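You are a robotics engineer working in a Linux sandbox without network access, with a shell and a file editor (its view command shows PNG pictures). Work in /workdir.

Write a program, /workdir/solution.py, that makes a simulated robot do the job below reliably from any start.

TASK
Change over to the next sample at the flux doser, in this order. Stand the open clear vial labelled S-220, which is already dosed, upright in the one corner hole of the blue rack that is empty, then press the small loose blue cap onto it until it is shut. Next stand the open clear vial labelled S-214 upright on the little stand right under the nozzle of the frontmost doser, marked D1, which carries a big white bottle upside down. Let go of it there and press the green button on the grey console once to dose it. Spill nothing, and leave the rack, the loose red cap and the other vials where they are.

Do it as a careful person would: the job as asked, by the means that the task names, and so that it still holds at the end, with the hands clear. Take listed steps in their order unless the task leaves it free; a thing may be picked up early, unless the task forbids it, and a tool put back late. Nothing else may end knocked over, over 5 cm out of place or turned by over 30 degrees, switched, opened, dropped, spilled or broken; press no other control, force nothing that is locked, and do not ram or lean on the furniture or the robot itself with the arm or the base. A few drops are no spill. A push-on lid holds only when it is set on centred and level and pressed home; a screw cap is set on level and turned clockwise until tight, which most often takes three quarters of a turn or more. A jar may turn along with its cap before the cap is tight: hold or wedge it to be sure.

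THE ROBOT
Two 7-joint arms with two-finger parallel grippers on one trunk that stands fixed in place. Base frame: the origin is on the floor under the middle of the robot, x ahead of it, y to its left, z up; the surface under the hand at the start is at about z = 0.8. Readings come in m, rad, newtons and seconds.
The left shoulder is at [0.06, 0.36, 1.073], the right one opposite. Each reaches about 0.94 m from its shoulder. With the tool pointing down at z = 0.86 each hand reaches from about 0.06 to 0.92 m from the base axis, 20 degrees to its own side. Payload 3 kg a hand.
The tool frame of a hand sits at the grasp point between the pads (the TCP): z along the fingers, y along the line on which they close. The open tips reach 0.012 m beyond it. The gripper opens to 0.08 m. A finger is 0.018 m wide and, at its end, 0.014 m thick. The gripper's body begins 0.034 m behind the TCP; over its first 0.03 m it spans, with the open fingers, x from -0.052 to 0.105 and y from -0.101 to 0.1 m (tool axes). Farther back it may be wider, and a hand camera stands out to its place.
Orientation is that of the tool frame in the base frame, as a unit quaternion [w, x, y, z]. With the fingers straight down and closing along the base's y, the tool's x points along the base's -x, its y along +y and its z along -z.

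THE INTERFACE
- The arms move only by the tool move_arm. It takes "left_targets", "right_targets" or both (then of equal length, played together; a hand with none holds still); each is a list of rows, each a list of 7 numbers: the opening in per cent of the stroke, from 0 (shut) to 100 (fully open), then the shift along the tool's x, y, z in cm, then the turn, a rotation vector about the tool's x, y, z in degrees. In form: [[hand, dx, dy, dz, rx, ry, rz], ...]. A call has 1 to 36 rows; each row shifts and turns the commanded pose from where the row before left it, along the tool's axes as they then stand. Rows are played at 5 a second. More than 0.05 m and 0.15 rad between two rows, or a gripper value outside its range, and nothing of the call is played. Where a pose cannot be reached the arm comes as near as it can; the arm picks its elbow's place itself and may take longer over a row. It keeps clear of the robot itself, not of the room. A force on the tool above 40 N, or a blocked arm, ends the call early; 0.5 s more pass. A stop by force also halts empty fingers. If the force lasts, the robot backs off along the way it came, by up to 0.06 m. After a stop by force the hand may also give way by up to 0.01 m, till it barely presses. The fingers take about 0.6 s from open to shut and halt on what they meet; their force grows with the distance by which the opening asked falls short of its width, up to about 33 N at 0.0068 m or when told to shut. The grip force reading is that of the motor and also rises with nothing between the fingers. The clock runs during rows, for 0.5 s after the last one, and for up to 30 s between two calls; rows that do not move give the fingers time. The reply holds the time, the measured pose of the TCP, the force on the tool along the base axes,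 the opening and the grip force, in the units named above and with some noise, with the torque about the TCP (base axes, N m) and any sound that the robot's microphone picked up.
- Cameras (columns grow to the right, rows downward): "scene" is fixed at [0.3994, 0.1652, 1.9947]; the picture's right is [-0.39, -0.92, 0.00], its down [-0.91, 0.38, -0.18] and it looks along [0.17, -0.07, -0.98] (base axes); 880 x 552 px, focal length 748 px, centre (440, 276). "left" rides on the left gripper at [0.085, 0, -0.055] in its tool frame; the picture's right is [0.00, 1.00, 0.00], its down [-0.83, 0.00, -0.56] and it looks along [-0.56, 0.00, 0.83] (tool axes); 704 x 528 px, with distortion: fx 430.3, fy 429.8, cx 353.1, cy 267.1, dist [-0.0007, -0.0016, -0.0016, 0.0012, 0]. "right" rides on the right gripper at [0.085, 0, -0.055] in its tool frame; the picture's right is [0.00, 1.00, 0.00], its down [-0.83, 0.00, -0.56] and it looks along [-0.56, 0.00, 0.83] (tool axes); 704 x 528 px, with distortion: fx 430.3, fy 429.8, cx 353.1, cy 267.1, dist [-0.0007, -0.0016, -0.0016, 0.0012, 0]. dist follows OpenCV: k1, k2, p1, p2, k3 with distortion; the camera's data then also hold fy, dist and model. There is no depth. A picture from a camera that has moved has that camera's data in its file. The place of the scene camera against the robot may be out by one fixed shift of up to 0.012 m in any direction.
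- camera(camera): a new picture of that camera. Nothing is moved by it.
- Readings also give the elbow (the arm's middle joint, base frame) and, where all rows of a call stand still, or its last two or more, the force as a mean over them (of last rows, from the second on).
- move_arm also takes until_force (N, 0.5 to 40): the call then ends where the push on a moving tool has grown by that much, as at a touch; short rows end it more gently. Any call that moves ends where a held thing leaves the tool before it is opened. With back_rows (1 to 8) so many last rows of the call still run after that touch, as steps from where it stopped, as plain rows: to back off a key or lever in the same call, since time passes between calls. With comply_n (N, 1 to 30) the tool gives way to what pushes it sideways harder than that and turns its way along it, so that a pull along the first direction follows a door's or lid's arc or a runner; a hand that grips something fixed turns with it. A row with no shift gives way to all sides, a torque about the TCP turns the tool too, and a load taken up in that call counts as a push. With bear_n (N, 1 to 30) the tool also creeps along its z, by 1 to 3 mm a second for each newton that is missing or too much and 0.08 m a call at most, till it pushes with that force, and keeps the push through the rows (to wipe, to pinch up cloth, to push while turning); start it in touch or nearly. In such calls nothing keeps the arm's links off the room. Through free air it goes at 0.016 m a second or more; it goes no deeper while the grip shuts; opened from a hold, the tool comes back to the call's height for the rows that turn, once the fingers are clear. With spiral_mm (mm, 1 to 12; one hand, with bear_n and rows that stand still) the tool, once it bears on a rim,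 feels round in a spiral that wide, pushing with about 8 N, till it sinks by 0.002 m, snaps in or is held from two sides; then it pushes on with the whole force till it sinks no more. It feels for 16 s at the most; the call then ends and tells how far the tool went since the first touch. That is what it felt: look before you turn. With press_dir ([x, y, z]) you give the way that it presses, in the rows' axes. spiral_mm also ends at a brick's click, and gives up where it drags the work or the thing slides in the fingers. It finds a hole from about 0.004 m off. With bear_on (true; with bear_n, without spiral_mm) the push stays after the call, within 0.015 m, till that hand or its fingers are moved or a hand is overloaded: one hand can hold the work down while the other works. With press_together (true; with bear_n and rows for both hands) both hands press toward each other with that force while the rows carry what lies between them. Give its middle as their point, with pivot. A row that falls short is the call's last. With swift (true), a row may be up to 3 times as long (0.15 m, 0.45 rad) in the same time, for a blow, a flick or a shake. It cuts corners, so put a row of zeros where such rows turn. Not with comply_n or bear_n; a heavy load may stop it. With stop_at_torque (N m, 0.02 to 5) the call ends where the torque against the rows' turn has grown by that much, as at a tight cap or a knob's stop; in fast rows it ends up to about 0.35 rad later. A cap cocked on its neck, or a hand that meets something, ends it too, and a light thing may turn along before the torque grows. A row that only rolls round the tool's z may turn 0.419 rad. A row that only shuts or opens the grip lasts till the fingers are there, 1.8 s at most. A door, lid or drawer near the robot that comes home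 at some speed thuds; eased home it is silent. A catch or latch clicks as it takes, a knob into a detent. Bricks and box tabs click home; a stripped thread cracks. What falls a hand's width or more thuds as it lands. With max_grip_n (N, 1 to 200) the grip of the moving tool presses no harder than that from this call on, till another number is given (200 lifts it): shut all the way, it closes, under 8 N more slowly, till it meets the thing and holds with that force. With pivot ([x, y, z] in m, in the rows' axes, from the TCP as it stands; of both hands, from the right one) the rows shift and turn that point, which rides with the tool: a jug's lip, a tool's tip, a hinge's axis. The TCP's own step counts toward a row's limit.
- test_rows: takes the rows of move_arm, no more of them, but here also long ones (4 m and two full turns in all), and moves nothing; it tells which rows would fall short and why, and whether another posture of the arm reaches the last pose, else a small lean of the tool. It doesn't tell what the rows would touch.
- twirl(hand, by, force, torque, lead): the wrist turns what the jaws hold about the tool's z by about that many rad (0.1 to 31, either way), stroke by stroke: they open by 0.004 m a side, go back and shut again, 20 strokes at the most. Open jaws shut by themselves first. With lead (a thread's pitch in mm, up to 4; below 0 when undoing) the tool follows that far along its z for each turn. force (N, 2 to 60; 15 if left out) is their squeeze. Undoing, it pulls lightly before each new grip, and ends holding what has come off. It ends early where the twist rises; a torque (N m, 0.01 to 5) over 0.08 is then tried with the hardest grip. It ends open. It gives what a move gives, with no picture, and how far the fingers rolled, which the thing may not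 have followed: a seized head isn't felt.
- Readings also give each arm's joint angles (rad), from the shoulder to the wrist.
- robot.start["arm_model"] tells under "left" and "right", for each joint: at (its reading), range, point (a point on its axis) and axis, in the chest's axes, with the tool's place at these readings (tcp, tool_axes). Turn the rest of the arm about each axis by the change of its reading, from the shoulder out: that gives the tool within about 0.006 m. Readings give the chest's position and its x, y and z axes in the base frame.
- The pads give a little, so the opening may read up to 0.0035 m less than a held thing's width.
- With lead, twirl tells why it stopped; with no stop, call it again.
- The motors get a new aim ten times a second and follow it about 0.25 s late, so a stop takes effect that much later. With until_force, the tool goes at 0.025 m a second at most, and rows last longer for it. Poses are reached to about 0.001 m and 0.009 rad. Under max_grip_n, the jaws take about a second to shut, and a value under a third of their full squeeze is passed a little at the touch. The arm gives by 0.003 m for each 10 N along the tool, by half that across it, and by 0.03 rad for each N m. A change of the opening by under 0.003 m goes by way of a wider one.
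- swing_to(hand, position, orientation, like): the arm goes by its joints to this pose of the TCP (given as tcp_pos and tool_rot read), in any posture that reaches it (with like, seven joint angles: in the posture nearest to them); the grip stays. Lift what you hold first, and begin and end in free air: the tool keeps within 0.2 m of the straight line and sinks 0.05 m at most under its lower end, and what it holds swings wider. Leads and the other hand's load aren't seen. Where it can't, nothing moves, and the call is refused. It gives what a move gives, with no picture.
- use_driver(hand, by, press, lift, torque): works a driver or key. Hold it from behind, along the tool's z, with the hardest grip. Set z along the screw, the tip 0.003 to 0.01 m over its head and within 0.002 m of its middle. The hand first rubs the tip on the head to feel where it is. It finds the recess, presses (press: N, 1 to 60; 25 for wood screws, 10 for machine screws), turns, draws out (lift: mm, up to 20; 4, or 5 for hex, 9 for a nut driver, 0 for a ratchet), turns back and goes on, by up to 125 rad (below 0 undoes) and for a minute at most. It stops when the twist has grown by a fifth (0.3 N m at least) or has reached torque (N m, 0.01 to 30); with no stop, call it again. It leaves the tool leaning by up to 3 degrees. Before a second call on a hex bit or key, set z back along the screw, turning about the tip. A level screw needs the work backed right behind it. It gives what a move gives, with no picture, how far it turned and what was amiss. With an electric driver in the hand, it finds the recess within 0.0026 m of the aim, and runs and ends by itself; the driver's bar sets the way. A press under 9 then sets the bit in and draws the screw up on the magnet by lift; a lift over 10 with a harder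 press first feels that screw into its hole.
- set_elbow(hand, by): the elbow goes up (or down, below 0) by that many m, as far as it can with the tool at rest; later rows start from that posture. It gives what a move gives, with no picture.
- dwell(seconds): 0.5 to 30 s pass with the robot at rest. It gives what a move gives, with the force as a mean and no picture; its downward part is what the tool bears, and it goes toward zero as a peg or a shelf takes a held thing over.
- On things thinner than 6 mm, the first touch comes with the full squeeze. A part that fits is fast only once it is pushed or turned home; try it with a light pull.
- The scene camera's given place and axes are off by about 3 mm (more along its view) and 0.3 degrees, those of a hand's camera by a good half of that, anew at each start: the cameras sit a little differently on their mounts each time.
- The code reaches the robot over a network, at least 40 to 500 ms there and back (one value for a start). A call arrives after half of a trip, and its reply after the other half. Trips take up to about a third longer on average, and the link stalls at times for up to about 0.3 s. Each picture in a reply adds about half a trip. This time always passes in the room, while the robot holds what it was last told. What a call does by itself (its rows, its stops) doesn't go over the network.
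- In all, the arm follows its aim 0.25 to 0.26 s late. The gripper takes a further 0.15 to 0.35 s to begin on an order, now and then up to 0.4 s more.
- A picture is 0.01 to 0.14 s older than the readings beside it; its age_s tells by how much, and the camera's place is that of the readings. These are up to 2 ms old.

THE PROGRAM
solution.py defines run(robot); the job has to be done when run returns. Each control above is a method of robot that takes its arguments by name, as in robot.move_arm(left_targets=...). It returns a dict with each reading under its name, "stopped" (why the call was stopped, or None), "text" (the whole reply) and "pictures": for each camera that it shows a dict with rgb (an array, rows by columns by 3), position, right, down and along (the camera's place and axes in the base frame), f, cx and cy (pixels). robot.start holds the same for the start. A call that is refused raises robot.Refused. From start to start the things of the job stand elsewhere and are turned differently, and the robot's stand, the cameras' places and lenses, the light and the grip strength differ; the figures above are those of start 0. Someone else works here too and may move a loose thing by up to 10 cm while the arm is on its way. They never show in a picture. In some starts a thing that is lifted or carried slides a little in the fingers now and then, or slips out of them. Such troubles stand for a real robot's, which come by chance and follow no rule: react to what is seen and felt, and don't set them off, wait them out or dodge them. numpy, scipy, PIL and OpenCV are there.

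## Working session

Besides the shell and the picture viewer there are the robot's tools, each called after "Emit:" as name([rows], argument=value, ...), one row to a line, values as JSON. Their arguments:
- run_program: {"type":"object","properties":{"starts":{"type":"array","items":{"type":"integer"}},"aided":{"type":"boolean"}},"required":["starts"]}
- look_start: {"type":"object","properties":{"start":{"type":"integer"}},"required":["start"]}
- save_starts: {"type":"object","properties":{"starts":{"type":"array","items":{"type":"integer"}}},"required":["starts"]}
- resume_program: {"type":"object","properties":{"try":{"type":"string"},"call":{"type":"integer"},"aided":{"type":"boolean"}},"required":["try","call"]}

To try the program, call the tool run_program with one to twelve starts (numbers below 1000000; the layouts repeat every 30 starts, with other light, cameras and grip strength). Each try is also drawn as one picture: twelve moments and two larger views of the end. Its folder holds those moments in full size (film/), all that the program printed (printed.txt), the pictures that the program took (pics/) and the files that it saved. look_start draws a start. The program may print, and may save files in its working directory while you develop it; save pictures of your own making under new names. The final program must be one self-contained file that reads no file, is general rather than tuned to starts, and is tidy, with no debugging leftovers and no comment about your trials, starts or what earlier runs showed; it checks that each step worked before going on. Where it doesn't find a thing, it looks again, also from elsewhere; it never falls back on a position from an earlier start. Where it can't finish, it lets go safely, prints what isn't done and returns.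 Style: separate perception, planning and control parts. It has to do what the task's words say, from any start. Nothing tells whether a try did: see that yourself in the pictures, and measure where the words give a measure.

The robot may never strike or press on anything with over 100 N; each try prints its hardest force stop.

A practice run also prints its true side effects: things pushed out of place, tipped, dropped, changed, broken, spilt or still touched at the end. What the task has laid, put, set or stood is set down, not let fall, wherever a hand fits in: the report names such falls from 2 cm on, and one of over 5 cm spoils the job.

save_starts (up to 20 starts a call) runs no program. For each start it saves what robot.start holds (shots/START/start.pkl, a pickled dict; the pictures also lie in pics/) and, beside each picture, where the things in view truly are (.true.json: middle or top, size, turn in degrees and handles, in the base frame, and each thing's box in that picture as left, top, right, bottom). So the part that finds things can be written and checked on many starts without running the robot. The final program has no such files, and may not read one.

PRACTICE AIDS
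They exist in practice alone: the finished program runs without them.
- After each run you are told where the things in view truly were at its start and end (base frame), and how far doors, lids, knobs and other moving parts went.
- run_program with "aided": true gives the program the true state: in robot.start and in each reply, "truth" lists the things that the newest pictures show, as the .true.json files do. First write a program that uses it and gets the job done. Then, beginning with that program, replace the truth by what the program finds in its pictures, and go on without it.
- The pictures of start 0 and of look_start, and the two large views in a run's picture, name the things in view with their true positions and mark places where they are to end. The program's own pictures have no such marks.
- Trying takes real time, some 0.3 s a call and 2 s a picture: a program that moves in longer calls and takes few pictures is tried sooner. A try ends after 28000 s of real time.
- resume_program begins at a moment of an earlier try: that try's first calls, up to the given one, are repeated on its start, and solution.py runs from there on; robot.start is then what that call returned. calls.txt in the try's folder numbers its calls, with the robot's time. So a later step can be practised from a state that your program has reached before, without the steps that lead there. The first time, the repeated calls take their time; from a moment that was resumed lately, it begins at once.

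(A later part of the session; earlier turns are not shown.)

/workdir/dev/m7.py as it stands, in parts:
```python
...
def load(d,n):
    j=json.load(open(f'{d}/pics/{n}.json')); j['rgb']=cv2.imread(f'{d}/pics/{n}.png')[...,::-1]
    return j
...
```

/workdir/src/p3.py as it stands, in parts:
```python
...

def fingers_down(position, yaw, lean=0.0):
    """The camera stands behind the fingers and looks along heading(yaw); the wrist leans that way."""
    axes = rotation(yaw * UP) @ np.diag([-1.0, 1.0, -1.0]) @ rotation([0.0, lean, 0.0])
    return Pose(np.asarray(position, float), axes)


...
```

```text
truly, at the end (base frame, m): dosed sample vial middle [0.693, -0.288, 0.835], turned 163.0 degrees; corner blue rack well top [0.693, -0.286, 0.804], turned 175.0 degrees; sample vial middle [0.855, 0.319, 1.026], turned -144.0 degrees; first doser stand top [0.856, 0.319, 0.995], turned -90.0 degrees; dose button middle [0.679, 0.022, 0.856], slid to -0.0 (shut 0.0, open 0.004); front mixer cup middle [0.632, 0.433, 1.206], turned to 0.0 degrees (shut 0.0, open 360.0); front mixer clamp middle [0.621, 0.434, 1.268], turned to 0.0 degrees (shut 0.0, open 155.0); vial cap middle [0.52, 0.1, 0.804], turned -90.0 degrees; vial cap middle [0.693, -0.288, 0.865], turned -64.0 degrees; extraction switch middle [0.679, 0.21, 0.86], turned to 60.0 degrees (shut 0.0, open 60.0); doser dial middle [0.679, 0.142, 0.86], turned to 0.0 degrees (shut 0.0, open 135.0); reset switch middle [0.671, 0.278, 0.86], turned to 60.0 degrees (shut 0.0, open 60.0); vial cap middle [0.697, -0.244, 0.865], turned 175.0 degrees; grams dial middle [0.679, 0.078, 0.86], turned to 0.0 degrees (shut 0.0, open 100.0); rejected sample vial middle [0.697, -0.244, 0.835], turned 175.0 degrees; main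 switch middle [0.76, 0.21, 0.859], turned to 90.0 degrees (shut 0.0, open 90.0)
truly, parts that move: dose button slides from 0 (shut) to 4 (open) mm: -0 at the start, -0 to 3.5 on the way, -0 at the end; front mixer clamp turns from 0 (shut) to 155 (open) degrees: 0 at the start, 0 to 0 on the way, 0 at the end; front mixer cup turns from 0 (shut) to 360 (open) degrees: 0 at the start, 0 to 0 on the way, 0 at the end; extraction switch turns from 0 (shut) to 60 (open) degrees: 60 at the start, 60 to 60 on the way, 60 at the end; reset switch turns from 0 (shut) to 60 (open) degrees: 60 at the start, 60 to 60 on the way, 60 at the end; doser dial turns from 0 (shut) to 135 (open) degrees: 0 at the start, 0 to 0 on the way, 0 at the end; front mixer button slides from 0 (shut) to 4 (open) mm: -0 at the start, -0 to -0 on the way, -0 at the end; grams dial turns from 0 (shut) to 100 (open) degrees: 0 at the start, 0 to 0 on the way, 0 at the end
Done.

start 313: the program ran to its end; ended at 278 s after 125 calls; force stops 0; side effects: none; picture: runs/034_start313/film.png
truly, at the start (base frame, m): dosed sample vial middle [0.484, -0.173, 0.831], turned -107.0 degrees; corner blue rack well top [0.695, -0.196, 0.804], turned 50.0 degrees; sample vial middle [0.645, -0.32, 0.835], turned 50.0 degrees; first doser stand top [0.856, 0.32, 0.995], turned -90.0 degrees; dose button middle [0.679, 0.022, 0.856], slid to -0.0 (shut 0.0, open 0.004); front mixer clamp middle [0.621, 0.434, 1.268], turned to 0.0 degrees (shut 0.0, open 155.0); front mixer cup middle [0.632, 0.433, 1.206], turned to 0.0 degrees (shut 0.0, open 360.0); vial cap middle [0.673, -0.288, 0.865], turned 50.0 degrees; blank vial middle [0.613, -0.293, 0.835], turned 50.0 degrees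; blank vial middle [0.64, -0.261, 0.835], turned 50.0 degrees; sample vial middle [0.673, -0.288, 0.835], turned 50.0 degrees; doser dial middle [0.679, 0.142, 0.86], turned to 0.0 degrees (shut 0.0, open 135.0); grams dial middle [0.679, 0.078, 0.86], turned to 0.0 degrees (shut 0.0, open 100.0); vial cap middle [0.52, 0.1, 0.804], turned -90.0 degrees; vial cap middle [0.727, -0.223, 0.865], turned 50.0 degrees; small vial rack middle [0.67, -0.258, 0.821], turned 50.0 degrees
truly, at the end (base frame, m): dosed sample vial middle [0.694, -0.196, 0.835], turned -148.0 degrees; corner blue rack well top [0.695, -0.196, 0.804], turned 50.0 degrees; sample vial middle [0.855, 0.32, 1.026], turned 122.0 degrees; first doser stand top [0.856, 0.32, 0.995], turned -90.0 degrees; dose button middle [0.679, 0.022, 0.856], slid to -0.0 (shut 0.0, open 0.004); front mixer cup middle [0.632, 0.433, 1.206], turned to 0.0 degrees (shut 0.0, open 360.0); front mixer clamp middle [0.621, 0.434, 1.268], turned to 0.0 degrees (shut 0.0, open 155.0); blank vial middle [0.613, -0.293, 0.835], turned 50.0 degrees; vial cap middle [0.673, -0.288, 0.865], turned 50.0 degrees; blank vial middle [0.64, -0.261, 0.835], turned 50.0 degrees; vial cap middle [0.52, 0.1, 0.804], turned -90.0 degrees; extraction switch middle [0.679, 0.21, 0.86], turned to 60.0 degrees (shut 0.0, open 60.0); doser dial middle [0.679, 0.142, 0.86], turned to 0.0 degrees (shut 0.0, open 135.0); reset switch middle [0.671, 0.278, 0.86], turned to 60.0 degrees (shut 0.0, open 60.0); sample vial middle [0.673, -0.288, 0.835], turned 50.0 degrees; grams dial middle [0.679, 0.078, 0.86], turned to 0.0 degrees (shut 0.0, open 100.0)
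truly, parts that move: dose button slides from 0 (shut) to 4 (open) mm: -0 at the start, -0 to 3.4 on the way, -0 at the end; front mixer clamp turns from 0 (shut) to 155 (open) degrees: 0 at the start, 0 to 0 on the way, 0 at the end; front mixer cup turns from 0 (shut) to 360 (open) degrees: 0 at the start, 0 to 0 on the way, 0 at the end; doser dial turns from 0 (shut) to 135 (open) degrees: 0 at the start, 0 to 0 on the way, 0 at the end; grams dial turns from 0 (shut) to 100 (open) degrees: 0 at the start, 0 to 0 on the way, 0 at the end; front mixer button slides from 0 (shut) to 4 (open) mm: -0 at the start, -0 to -0 on the way, -0 at the end; rear mixer button slides from 0 (shut) to 4 (open) mm: -0 at the start, -0 to -0 on the way, -0 at the end; emergency stop button slides from 0 (shut) to 8 (open) mm: 0 at the start, 0 to 0 on the way, 0 at the end
Done.

start 314: the program ran to its end; ended at 300 s after 132 calls; force stops 0; side effects: none; picture: runs/034_start314/film.png
truly, at the start (base frame, m): dosed sample vial middle [0.365, -0.077, 0.831], turned 80.0 degrees; corner blue rack well top [0.498, -0.298, 0.804], turned -90.0 degrees; sample vial middle [0.456, -0.172, 0.835], turned -90.0 degrees; first doser stand top [0.806, 0.32, 0.995], turned -90.0 degrees; dose button middle [0.629, 0.022, 0.856], slid to -0.0 (shut 0.0, open 0.004); front mixer cup middle [0.581, 0.433, 1.206], turned to 0.0 degrees (shut 0.0, open 360.0); front mixer clamp middle [0.571, 0.434, 1.268], turned to 0.0 degrees (shut 0.0, open 155.0); dosing cap middle [0.806, 0.32, 1.286], turned -90.0 degrees; flux bottle middle [0.806, 0.32, 1.431], turned -90.0 degrees; reset switch middle [0.621, 0.278, 0.86], turned to 60.0 degrees (shut 0.0, open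 60.0); extraction switch middle [0.629, 0.21, 0.86], turned to 60.0 degrees (shut 0.0, open 60.0); doser dial middle [0.629, 0.142, 0.86], turned to 0.0 degrees (shut 0.0, open 135.0); main switch middle [0.71, 0.21, 0.859], turned to 90.0 degrees (shut 0.0, open 90.0); grams dial middle [0.629, 0.078, 0.86], turned to 0.0 degrees (shut 0.0, open 100.0); vial cap middle [0.456, -0.298, 0.865], turned -90.0 degrees; jar lid middle [0.47, -0.39, 0.859], turned -90.0 degrees
truly, at the end (base frame, m): dosed sample vial middle [0.498, -0.299, 0.835], turned 44.0 degrees; corner blue rack well top [0.498, -0.298, 0.804], turned -90.0 degrees; sample vial middle [0.806, 0.321, 1.026], turned 36.0 degrees; first doser stand top [0.806, 0.32, 0.995], turned -90.0 degrees; dose button middle [0.629, 0.022, 0.856], slid to -0.0 (shut 0.0, open 0.004); vial cap middle [0.456, -0.298, 0.865], turned -90.0 degrees; jar lid middle [0.47, -0.39, 0.859], turned -90.0 degrees; vial cap middle [0.498, -0.299, 0.865], turned -121.0 degrees; vial cap middle [0.456, -0.214, 0.865], turned -90.0 degrees; front mixer cup middle [0.581, 0.433, 1.206], turned to 0.0 degrees (shut 0.0, open 360.0); jar lid middle [0.47, -0.475, 0.859], turned -90.0 degrees; rejected sample vial middle [0.456, -0.298, 0.835], turned -90.0 degrees; iron ore jar middle [0.47, -0.39, 0.831], turned -90.0 degrees; front mixer clamp middle [0.571, 0.434, 1.268], turned to 0.0 degrees (shut 0.0, open 155.0); sample vial middle [0.456, -0.214, 0.835], turned -90.0 degrees; small vial rack middle [0.477, -0.235, 0.821], turned -90.0 degrees
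truly, parts that move: dose button slides from 0 (shut) to 4 (open) mm: -0 at the start, -0 to 3.5 on the way, -0 at the end; front mixer cup turns from 0 (shut) to 360 (open) degrees: 0 at the start, 0 to 0 on the way, 0 at the end; front mixer clamp turns from 0 (shut) to 155 (open) degrees: 0 at the start, 0 to 0 on the way, 0 at the end; reset switch turns from 0 (shut) to 60 (open) degrees: 60 at the start, 60 to 60 on the way, 60 at the end; extraction switch turns from 0 (shut) to 60 (open) degrees: 60 at the start, 60 to 60 on the way, 60 at the end; doser dial turns from 0 (shut) to 135 (open) degrees: 0 at the start, 0 to 0 on the way, 0 at the end; main switch turns from 0 (shut) to 90 (open) degrees: 90 at the start, 90 to 90 on the way, 90 at the end; grams dial turns from 0 (shut) to 100 (open) degrees: 0 at the start, 0 to 0 on the way, 0 at the end
Done.

start 315: the program ran to its end; ended at 278 s after 124 calls; force stops 0; side effects: none; picture: runs/034_start315/film.png
truly, at the start (base frame, m): dosed sample vial middle [0.619, -0.115, 0.831], turned 109.0 degrees; corner blue rack well top [0.805, -0.292, 0.804], turned -83.0 degrees; sample vial middle [0.749, -0.172, 0.835], turned -83.0 degrees; first doser stand top [0.856, 0.32, 0.995], turned -90.0 degrees; dose button middle [0.679, 0.022, 0.856], slid to -0.0 (shut 0.0, open 0.004); front mixer clamp middle [0.621, 0.434, 1.268], turned to 0.0 degrees (shut 0.0, open 155.0); front mixer cup middle [0.632, 0.433, 1.206], turned to 0.0 degrees (shut 0.0, open 360.0); dosing cap middle [0.856, 0.32, 1.286], turned -90.0 degrees; doser dial middle [0.679, 0.142, 0.86], turned to 0.0 degrees (shut 0.0, open 135.0); extraction switch middle [0.679, 0.21, 0.86], turned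 to 60.0 degrees (shut 0.0, open 60.0); vial cap middle [0.754, -0.214, 0.865], turned -83.0 degrees
truly, at the end (base frame, m): dosed sample vial middle [0.805, -0.293, 0.835], turned 90.0 degrees; corner blue rack well top [0.805, -0.292, 0.804], turned -83.0 degrees; sample vial middle [0.855, 0.32, 1.026], turned -60.0 degrees; first doser stand top [0.856, 0.32, 0.995], turned -90.0 degrees; dose button middle [0.679, 0.022, 0.856], slid to -0.0 (shut 0.0, open 0.004); front mixer cup middle [0.632, 0.433, 1.206], turned to 0.0 degrees (shut 0.0, open 360.0); front mixer clamp middle [0.621, 0.434, 1.268], turned to 0.0 degrees (shut 0.0, open 155.0); vial cap middle [0.52, 0.1, 0.804], turned -90.0 degrees; extraction switch middle [0.679, 0.21, 0.86], turned to 60.0 degrees (shut 0.0, open 60.0); doser dial middle [0.679, 0.142, 0.86], turned to 0.0 degrees (shut 0.0, open 135.0); reset switch middle [0.671, 0.278, 0.86], turned to 60.0 degrees (shut 0.0, open 60.0); grams dial middle [0.679, 0.078, 0.86], turned to 0.0 degrees (shut 0.0, open 100.0); main switch middle [0.76, 0.21, 0.859], turned to 90.0 degrees (shut 0.0, open 90.0); vial cap middle [0.764, -0.297, 0.865], turned -83.0 degrees; front mixer button middle [0.679, -0.026, 0.856], slid to -0.0 (shut 0.0, open 0.004); vial cap middle [0.754, -0.214, 0.865], turned -83.0 degrees
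truly, parts that move: dose button slides from 0 (shut) to 4 (open) mm: -0 at the start, -0 to 3.5 on the way, -0 at the end; front mixer clamp turns from 0 (shut) to 155 (open) degrees: 0 at the start, 0 to 0 on the way, 0 at the end; front mixer cup turns from 0 (shut) to 360 (open) degrees: 0 at the start, 0 to 0 on the way, 0 at the end; doser dial turns from 0 (shut) to 135 (open) degrees: 0 at the start, 0 to 0 on the way, 0 at the end; extraction switch turns from 0 (shut) to 60 (open) degrees: 60 at the start, 60 to 60 on the way, 60 at the end; front mixer button slides from 0 (shut) to 4 (open) mm: -0 at the start, -0 to -0 on the way, -0 at the end; grams dial turns from 0 (shut) to 100 (open) degrees: 0 at the start, 0 to 0 on the way, 0 at the end; rear mixer button slides from 0 (shut) to 4 (open) mm: -0 at the start, -0 to -0 on the way, -0 at the end
Done.

start 317: the program ran to its end; ended at 320 s after 131 calls; force stops 0; side effects: none; picture: runs/034_start317/film.png
truly, at the start (base frame, m): dosed sample vial middle [0.432, -0.101, 0.831], turned 2.0 degrees; corner blue rack well top [0.654, -0.298, 0.804], turned -90.0 degrees; sample vial middle [0.612, -0.172, 0.835], turned -90.0 degrees; first doser stand top [0.906, 0.319, 0.995], turned -90.0 degrees; dose button middle [0.729, 0.022, 0.856], slid to -0.0 (shut 0.0, open 0.004); front mixer cup middle [0.682, 0.433, 1.206], turned to 0.0 degrees (shut 0.0, open 360.0); dosing cap middle [0.906, 0.319, 1.286], turned -90.0 degrees; flux bottle middle [0.906, 0.319, 1.431], turned -90.0 degrees; vial cap middle [0.612, -0.214, 0.865], turned -90.0 degrees; extraction switch middle [0.729, 0.21, 0.86], turned to 60.0 degrees (shut 0.0, open 60.0); vial cap middle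 [0.612, -0.298, 0.865], turned -90.0 degrees; doser dial middle [0.729, 0.142, 0.86], turned to 0.0 degrees (shut 0.0, open 135.0); reset switch middle [0.721, 0.278, 0.86], turned to 60.0 degrees (shut 0.0, open 60.0); grams dial middle [0.729, 0.078, 0.86], turned to 0.0 degrees (shut 0.0, open 100.0); sample vial middle [0.612, -0.214, 0.835], turned -90.0 degrees; rejected sample vial middle [0.612, -0.298, 0.835], turned -90.0 degrees
truly, at the end (base frame, m): dosed sample vial middle [0.654, -0.297, 0.835], turned -30.0 degrees; corner blue rack well top [0.654, -0.298, 0.804], turned -90.0 degrees; sample vial middle [0.905, 0.319, 1.026], turned -59.0 degrees; first doser stand top [0.906, 0.319, 0.995], turned -90.0 degrees; dose button middle [0.729, 0.022, 0.856], slid to -0.0 (shut 0.0, open 0.004); vial cap middle [0.612, -0.298, 0.865], turned -90.0 degrees; jar lid middle [0.626, -0.39, 0.859], turned -90.0 degrees; front mixer cup middle [0.682, 0.433, 1.206], turned to 0.0 degrees (shut 0.0, open 360.0); vial cap middle [0.612, -0.214, 0.865], turned -90.0 degrees; rejected sample vial middle [0.612, -0.298, 0.835], turned -90.0 degrees; vial cap middle [0.654, -0.297, 0.865], turned -121.0 degrees; jar lid middle [0.626, -0.475, 0.859], turned -90.0 degrees; iron ore jar middle [0.626, -0.39, 0.831], turned -90.0 degrees; sample vial middle [0.612, -0.214, 0.835], turned -90.0 degrees; limestone jar middle [0.626, -0.475, 0.831], turned -90.0 degrees; small vial rack middle [0.633, -0.235, 0.821], turned -90.0 degrees
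truly, parts that move: dose button slides from 0 (shut) to 4 (open) mm: -0 at the start, -0 to 3.6 on the way, -0 at the end; front mixer cup turns from 0 (shut) to 360 (open) degrees: 0 at the start, 0 to 0 on the way, 0 at the end; extraction switch turns from 0 (shut) to 60 (open) degrees: 60 at the start, 60 to 60 on the way, 60 at the end; doser dial turns from 0 (shut) to 135 (open) degrees: 0 at the start, 0 to 0 on the way, 0 at the end; reset switch turns from 0 (shut) to 60 (open) degrees: 60 at the start, 60 to 60 on the way, 60 at the end; grams dial turns from 0 (shut) to 100 (open) degrees: 0 at the start, 0 to 0 on the way, 0 at the end; front mixer button slides from 0 (shut) to 4 (open) mm: -0 at the start, -0 to -0 on the way, -0 at the end; rear mixer button slides from 0 (shut) to 4 (open) mm: -0 at the start, -0 to -0 on the way, -0 at the end
Done.

start 319: the program ran to its end; ended at 301 s after 139 calls; force stops 0; side effects: none; picture: runs/034_start319/film.png
truly, at the start (base frame, m): dosed sample vial middle [0.505, -0.241, 0.831], turned -92.0 degrees; corner blue rack well top [0.7, -0.328, 0.804], turned -42.0 degrees; sample vial middle [0.578, -0.274, 0.835], turned -42.0 degrees; first doser stand top [0.756, 0.27, 0.995], turned -90.0 degrees; dose button middle [0.579, -0.028, 0.856], slid to -0.0 (shut 0.0, open 0.004); vial cap middle [0.609, -0.302, 0.865], turned -42.0 degrees; sample vial middle [0.609, -0.302, 0.835], turned -42.0 degrees; vial cap middle [0.672, -0.359, 0.865], turned -42.0 degrees; blank vial middle [0.606, -0.243, 0.835], turned -42.0 degrees; doser dial middle [0.579, 0.092, 0.86], turned to 0.0 degrees (shut 0.0, open 135.0); blank vial middle [0.638, -0.271, 0.835], turned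 -42.0 degrees; grams dial middle [0.579, 0.028, 0.86], turned to 0.0 degrees (shut 0.0, open 100.0); rear mixer button middle [0.579, -0.124, 0.856], slid to -0.0 (shut 0.0, open 0.004); small vial rack middle [0.639, -0.301, 0.821], turned -42.0 degrees; extraction switch middle [0.579, 0.16, 0.86], turned to 60.0 degrees (shut 0.0, open 60.0); rejected sample vial middle [0.672, -0.359, 0.835], turned -42.0 degrees
truly, at the end (base frame, m): dosed sample vial middle [0.698, -0.329, 0.835], turned -81.0 degrees; sample vial middle [0.756, 0.268, 1.026], turned 35.0 degrees; first doser stand top [0.756, 0.27, 0.995], turned -90.0 degrees; dose button middle [0.579, -0.028, 0.856], slid to -0.0 (shut 0.0, open 0.004); vial cap middle [0.609, -0.303, 0.865], turned -42.0 degrees; extraction switch middle [0.579, 0.16, 0.86], turned to 60.0 degrees (shut 0.0, open 60.0); doser dial middle [0.579, 0.092, 0.86], turned to 0.0 degrees (shut 0.0, open 135.0); reset switch middle [0.571, 0.228, 0.86], turned to 60.0 degrees (shut 0.0, open 60.0); sample vial middle [0.609, -0.303, 0.835], turned -42.0 degrees; grams dial middle [0.579, 0.028, 0.86], turned to 0.0 degrees (shut 0.0, open 100.0); blank vial middle [0.606, -0.243, 0.835], turned -42.0 degrees; vial cap middle [0.672, -0.359, 0.865], turned -42.0 degrees; blank vial middle [0.638, -0.271, 0.835], turned -42.0 degrees; main switch middle [0.66, 0.16, 0.859], turned to 90.0 degrees (shut 0.0, open 90.0); small vial rack middle [0.639, -0.301, 0.821], turned -42.0 degrees; vial cap middle [0.42, 0.05, 0.804], turned -90.0 degrees
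truly, parts that move: dose button slides from 0 (shut) to 4 (open) mm: -0 at the start, -0 to 3.7 on the way, -0 at the end; doser dial turns from 0 (shut) to 135 (open) degrees: 0 at the start, 0 to 0 on the way, 0 at the end; grams dial turns from 0 (shut) to 100 (open) degrees: 0 at the start, 0 to 0 on the way, 0 at the end; rear mixer button slides from 0 (shut) to 4 (open) mm: -0 at the start, -0 to -0 on the way, -0 at the end; extraction switch turns from 0 (shut) to 60 (open) degrees: 60 at the start, 60 to 60 on the way, 60 at the end; reset switch turns from 0 (shut) to 60 (open) degrees: 60 at the start, 60 to 60 on the way, 60 at the end; emergency stop button slides from 0 (shut) to 8 (open) mm: 0 at the start, 0 to 0 on the way, 0 at the end; front mixer button slides from 0 (shut) to 4 (open) mm: -0 at the start, -0 to -0 on the way, -0 at the end
Done.

start 320: the program ran to its end; ended at 302 s after 138 calls; force stops 0; side effects: none; picture: runs/034_start320/film.png
truly, at the start (base frame, m): dosed sample vial middle [0.413, -0.175, 0.831], turned 160.0 degrees; corner blue rack well top [0.561, -0.298, 0.804], turned -90.0 degrees; sample vial middle [0.519, -0.172, 0.835], turned -90.0 degrees; first doser stand top [0.856, 0.319, 0.995], turned -90.0 degrees; dose button middle [0.679, 0.022, 0.856], slid to -0.0 (shut 0.0, open 0.004); vial cap middle [0.519, -0.214, 0.865], turned -90.0 degrees; vial cap middle [0.519, -0.298, 0.865], turned -90.0 degrees; jar lid middle [0.533, -0.39, 0.859], turned -90.0 degrees; sample vial middle [0.519, -0.214, 0.835], turned -90.0 degrees; rejected sample vial middle [0.519, -0.298, 0.835], turned -90.0 degrees; blank vial middle [0.561, -0.214, 0.835], turned -90.0 degrees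; small vial rack middle [0.54, -0.235, 0.821], turned -90.0 degrees; blank vial middle [0.561, -0.172, 0.835], turned -90.0 degrees; iron ore jar middle [0.533, -0.39, 0.831], turned -90.0 degrees; jar lid middle [0.533, -0.475, 0.859], turned -90.0 degrees; steel sample cup middle [0.668, -0.19, 0.82], turned -90.0 degrees
truly, at the end (base frame, m): dosed sample vial middle [0.56, -0.298, 0.835], turned 139.0 degrees; corner blue rack well top [0.561, -0.298, 0.804], turned -90.0 degrees; sample vial middle [0.857, 0.318, 1.026], turned -54.0 degrees; first doser stand top [0.856, 0.319, 0.995], turned -90.0 degrees; dose button middle [0.679, 0.022, 0.856], slid to -0.0 (shut 0.0, open 0.004); vial cap middle [0.519, -0.298, 0.865], turned -90.0 degrees; jar lid middle [0.533, -0.39, 0.859], turned -90.0 degrees; vial cap middle [0.56, -0.298, 0.865], turned -121.0 degrees; vial cap middle [0.519, -0.214, 0.865], turned -90.0 degrees; rejected sample vial middle [0.519, -0.298, 0.835], turned -90.0 degrees; jar lid middle [0.533, -0.475, 0.859], turned -90.0 degrees; iron ore jar middle [0.533, -0.39, 0.831], turned -90.0 degrees; sample vial middle [0.519, -0.214, 0.835], turned -90.0 degrees; limestone jar middle [0.533, -0.475, 0.831], turned -90.0 degrees; small vial rack middle [0.54, -0.235, 0.821], turned -90.0 degrees; blank vial middle [0.561, -0.214, 0.835], turned -90.0 degrees
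truly, parts that move: dose button slides from 0 (shut) to 4 (open) mm: -0 at the start, -0 to 3.4 on the way, -0 at the end; front mixer button slides from 0 (shut) to 4 (open) mm: -0 at the start, -0 to -0 on the way, -0 at the end; grams dial turns from 0 (shut) to 100 (open) degrees: 0 at the start, 0 to 0 on the way, 0 at the end; rear mixer button slides from 0 (shut) to 4 (open) mm: -0 at the start, -0 to -0 on the way, -0 at the end; doser dial turns from 0 (shut) to 135 (open) degrees: 0 at the start, 0 to 0 on the way, 0 at the end; emergency stop button slides from 0 (shut) to 8 (open) mm: 0 at the start, 0 to 0 on the way, 0 at the end; extraction switch turns from 0 (shut) to 60 (open) degrees: 60 at the start, 60 to 60 on the way, 60 at the end; main switch turns from 0 (shut) to 90 (open) degrees: 90 at the start, 90 to 90 on the way, 90 at the end
Done.

start 321: the program ran to its end; ended at 295 s after 135 calls; force stops 0; side effects: none; picture: runs/034_start321/film.png
truly, at the start (base frame, m): dosed sample vial middle [0.51, -0.171, 0.831], turned -110.0 degrees; corner blue rack well top [0.66, -0.348, 0.804], turned -90.0 degrees; sample vial middle [0.618, -0.222, 0.835], turned -90.0 degrees; first doser stand top [0.756, 0.27, 0.995], turned -90.0 degrees; dose button middle [0.579, -0.028, 0.856], slid to -0.0 (shut 0.0, open 0.004); front mixer cup middle [0.532, 0.383, 1.206], turned to 0.0 degrees (shut 0.0, open 360.0); front mixer clamp middle [0.521, 0.384, 1.268], turned to 0.0 degrees (shut 0.0, open 155.0); dosing cap middle [0.756, 0.27, 1.286], turned -90.0 degrees; flux bottle middle [0.756, 0.27, 1.431], turned -90.0 degrees; extraction switch middle [0.579, 0.16, 0.86], turned to 60.0 degrees (shut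 0.0, open 60.0); doser dial middle [0.579, 0.092, 0.86], turned to 0.0 degrees (shut 0.0, open 135.0); vial cap middle [0.618, -0.348, 0.865], turned -90.0 degrees; reset switch middle [0.571, 0.228, 0.86], turned to 60.0 degrees (shut 0.0, open 60.0); grams dial middle [0.579, 0.028, 0.86], turned to 0.0 degrees (shut 0.0, open 100.0); vial cap middle [0.618, -0.264, 0.865], turned -90.0 degrees; main switch middle [0.66, 0.16, 0.859], turned to 90.0 degrees (shut 0.0, open 90.0)
truly, at the end (base frame, m): dosed sample vial middle [0.66, -0.348, 0.835], turned -131.0 degrees; corner blue rack well top [0.66, -0.348, 0.804], turned -90.0 degrees; sample vial middle [0.756, 0.27, 1.026], turned 35.0 degrees; first doser stand top [0.756, 0.27, 0.995], turned -90.0 degrees; dose button middle [0.579, -0.028, 0.856], slid to -0.0 (shut 0.0, open 0.004); front mixer cup middle [0.532, 0.383, 1.206], turned to 0.0 degrees (shut 0.0, open 360.0); front mixer clamp middle [0.521, 0.384, 1.268], turned to 0.0 degrees (shut 0.0, open 155.0); vial cap middle [0.618, -0.348, 0.865], turned -90.0 degrees; extraction switch middle [0.579, 0.16, 0.86], turned to 60.0 degrees (shut 0.0, open 60.0); doser dial middle [0.579, 0.092, 0.86], turned to 0.0 degrees (shut 0.0, open 135.0); vial cap middle [0.618, -0.264, 0.865], turned -90.0 degrees; reset switch middle [0.571, 0.228, 0.86], turned to 60.0 degrees (shut 0.0, open 60.0); jar lid middle [0.632, -0.44, 0.859], turned -90.0 degrees; rejected sample vial middle [0.618, -0.348, 0.835], turned -90.0 degrees; grams dial middle [0.579, 0.028, 0.86], turned to 0.0 degrees (shut 0.0, open 100.0); vial cap middle [0.66, -0.348, 0.865], turned -125.0 degrees
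truly, parts that move: dose button slides from 0 (shut) to 4 (open) mm: -0 at the start, -0 to 3.7 on the way, -0 at the end; front mixer cup turns from 0 (shut) to 360 (open) degrees: 0 at the start, 0 to 0 on the way, 0 at the end; front mixer clamp turns from 0 (shut) to 155 (open) degrees: 0 at the start, 0 to 0 on the way, 0 at the end; extraction switch turns from 0 (shut) to 60 (open) degrees: 60 at the start, 60 to 60 on the way, 60 at the end; doser dial turns from 0 (shut) to 135 (open) degrees: 0 at the start, 0 to 0 on the way, 0 at the end; reset switch turns from 0 (shut) to 60 (open) degrees: 60 at the start, 60 to 60 on the way, 60 at the end; grams dial turns from 0 (shut) to 100 (open) degrees: 0 at the start, 0 to 0 on the way, 0 at the end; main switch turns from 0 (shut) to 90 (open) degrees: 90 at the start, 90 to 90 on the way, 90 at the end
Done.

start 338: the program ran to its end; ended at 308 s after 123 calls; force stops 0; side effects: none; picture: runs/034_start338/film.png
truly, at the start (base frame, m): dosed sample vial middle [0.381, -0.054, 0.831], turned -136.0 degrees; corner blue rack well top [0.561, -0.248, 0.804], turned -90.0 degrees; sample vial middle [0.519, -0.122, 0.835], turned -90.0 degrees; first doser stand top [0.856, 0.37, 0.995], turned -90.0 degrees; dose button middle [0.679, 0.072, 0.856], slid to -0.0 (shut 0.0, open 0.004); front mixer cup middle [0.632, 0.483, 1.206], turned to 0.0 degrees (shut 0.0, open 360.0); front mixer clamp middle [0.621, 0.484, 1.268], turned to 0.0 degrees (shut 0.0, open 155.0); extraction switch middle [0.679, 0.26, 0.86], turned to 60.0 degrees (shut 0.0, open 60.0); doser dial middle [0.679, 0.192, 0.86], turned to 0.0 degrees (shut 0.0, open 135.0); reset switch middle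 [0.671, 0.328, 0.86], turned to 60.0 degrees (shut 0.0, open 60.0); vial cap middle [0.52, 0.15, 0.804], turned -90.0 degrees; vial cap middle [0.519, -0.248, 0.865], turned -90.0 degrees; grams dial middle [0.679, 0.128, 0.86], turned to 0.0 degrees (shut 0.0, open 100.0); vial cap middle [0.519, -0.164, 0.865], turned -90.0 degrees; jar lid middle [0.533, -0.34, 0.859], turned -90.0 degrees; blank vial middle [0.561, -0.164, 0.835], turned -90.0 degrees
truly, at the end (base frame, m): dosed sample vial middle [0.562, -0.247, 0.835], turned -166.0 degrees; sample vial middle [0.855, 0.37, 1.026], turned -60.0 degrees; first doser stand top [0.856, 0.37, 0.995], turned -90.0 degrees; dose button middle [0.679, 0.072, 0.856], slid to -0.0 (shut 0.0, open 0.004); jar lid middle [0.533, -0.34, 0.859], turned -90.0 degrees; vial cap middle [0.519, -0.248, 0.865], turned -90.0 degrees; jar lid middle [0.533, -0.425, 0.859], turned -90.0 degrees; vial cap middle [0.562, -0.247, 0.865], turned -116.0 degrees; iron ore jar middle [0.533, -0.34, 0.831], turned -90.0 degrees; front mixer cup middle [0.632, 0.483, 1.206], turned to 0.0 degrees (shut 0.0, open 360.0); rejected sample vial middle [0.519, -0.248, 0.835], turned -90.0 degrees; limestone jar middle [0.533, -0.425, 0.831], turned -90.0 degrees; front mixer clamp middle [0.621, 0.484, 1.268], turned to 0.0 degrees (shut 0.0, open 155.0); vial cap middle [0.519, -0.164, 0.865], turned -90.0 degrees; sample vial middle [0.519, -0.164, 0.835], turned -90.0 degrees; small vial rack middle [0.54, -0.185, 0.821], turned -90.0 degrees
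truly, parts that move: dose button slides from 0 (shut) to 4 (open) mm: -0 at the start, -0 to 3.4 on the way, -0 at the end; front mixer cup turns from 0 (shut) to 360 (open) degrees: 0 at the start, 0 to 0 on the way, 0 at the end; front mixer clamp turns from 0 (shut) to 155 (open) degrees: 0 at the start, 0 to 0 on the way, 0 at the end; extraction switch turns from 0 (shut) to 60 (open) degrees: 60 at the start, 60 to 60 on the way, 60 at the end; doser dial turns from 0 (shut) to 135 (open) degrees: 0 at the start, 0 to 0 on the way, 0 at the end; reset switch turns from 0 (shut) to 60 (open) degrees: 60 at the start, 60 to 60 on the way, 60 at the end; grams dial turns from 0 (shut) to 100 (open) degrees: 0 at the start, 0 to 0 on the way, 0 at the end; emergency stop button slides from 0 (shut) to 8 (open) mm: 0 at the start, 0 to 0 on the way, 0 at the end
Done.
```

```bash
cd /workdir && python3 - <<'EOF'
import cv2,glob,json,numpy as np,os
W={301:(.742,-.345,.679,.022),303:(.64,-.298,.729,.022),304:(.693,-.39,.679,-.028),307:(.693,-.285,.679,.022),313:(.695,-.196,.679,.022),314:(.498,-.298,.629,.022),315:(.805,-.292,.679,.022),317:(.654,-.298,.729,.022),319:(.7,-.328,.579,-.028),320:(.561,-.298,.679,.022),321:(.66,-.348,.579,-.028),338:(.561,-.248,.679,.072)}
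def warp(im,j,cx,cy,z,hx,hy,st):
    k=im.shape[1]/880
    xs=cx+hx-np.arange(int(2*hx/st))*st; ys=cy+hy-np.arange(int(2*hy/st))*st
    X,Y=np.meshgrid(xs,ys,indexing='ij'); P=np.stack([X,Y,np.full_like(X,z)],-1)-j['position']; d=P@j['along']
    return cv2.remap(im,(k*(j['cx']+j['f']*(P@j['right'])/d)).astype('f'),(k*(j['cy']+j['f']*(P@j['down'])/d)).astype('f'),cv2.INTER_CUBIC)
T=[]
for s,(wx,wy,bx,by) in W.items():
    d=f'runs/034_start{s}'; im=cv2.imread(sorted(glob.glob(d+'/film/*.png'))[-1]); j=json.load(open(d+'/pics/000_scene.json'))
    a=warp(im,j,wx,wy,0.865,0.075,0.075,0.001); b=warp(im,j,bx+0.08,by+0.05,0.85,0.0375,0.1,0.0007)
    b=cv2.resize(b,(285,107)); t=np.zeros((150,440,3),np.uint8); t[:a.shape[0],:a.shape[1]]=a; t[40:147,152:437]=b
    cv2.putText(t,str(s),(160,28),0,0.8,(0,255,255),2); T.append(t)
cv2.imwrite('pics/end034.png',np.vstack([np.hstack(T[i:i+3]) for i in range(0,12,3)]))
for s in(304,307):
    print(s,' '.join(l.split()[0]+':'+l.split()[1] for l in open(f'runs/034_start{s}/calls.txt') if 'camera' in l))
fs=sorted(glob.glob('runs/034_start304/pics/*_right.png'))[13:25]; print([os.path.basename(f)[:3] for f in fs])
ims=[cv2.resize(cv2.imread(f),(264,198)) for f in fs]
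gs=sorted(glob.glob('runs/034_start307/pics/*_right.png'))[14:26]; print([os.path.basename(f)[:3] for f in gs])
ims+=[cv2.resize(cv2.imread(f),(264,198)) for f in gs]
cv2.imwrite('pics/ev034.png',np.vstack([np.hstack(ims[i:i+6]) for i in range(0,24,6)]))
EOF
```

```text
304 3:10.9 5:15.3 7:18.6 9:22.8 11:31.6 13:36.6 15:42.4 17:46.7 19:51.7 28:69.9 35:83.4 38:91.3 40:97.1 42:101.0 43:101.7 45:106.7 61:139.4 63:145.1 65:149.0 66:149.6 68:154.7 78:174.9 86:191.9 90:205.8 92:210.2 94:213.5 96:217.8 100:235.0 102:238.1 107:251.4 108:253.1 110:260.6 122:285.4 135:313.8 148:336.7
307 3:10.9 5:15.4 7:18.9 9:23.2 11:32.6 13:38.1 15:44.1 17:49.9 19:56.5 28:74.8 35:88.7 38:95.5 40:101.5 42:106.9 43:107.7 45:114.3 55:135.9 60:146.0 70:162.8 80:179.5 88:193.8 98:210.5 106:224.8 114:242.7 118:257.1 120:261.6 122:265.2 124:269.5 128:287.7 130:290.9 135:304.4 136:306.0 138:311.8 150:338.7 168:375.8 178:395.6
['053', '055', '056', '059', '079', '081', '084', '085', '087', '099', '109', '134']
['056', '058', '061', '074', '080', '092', '103', '113', '124', '133', '143', '167']
```

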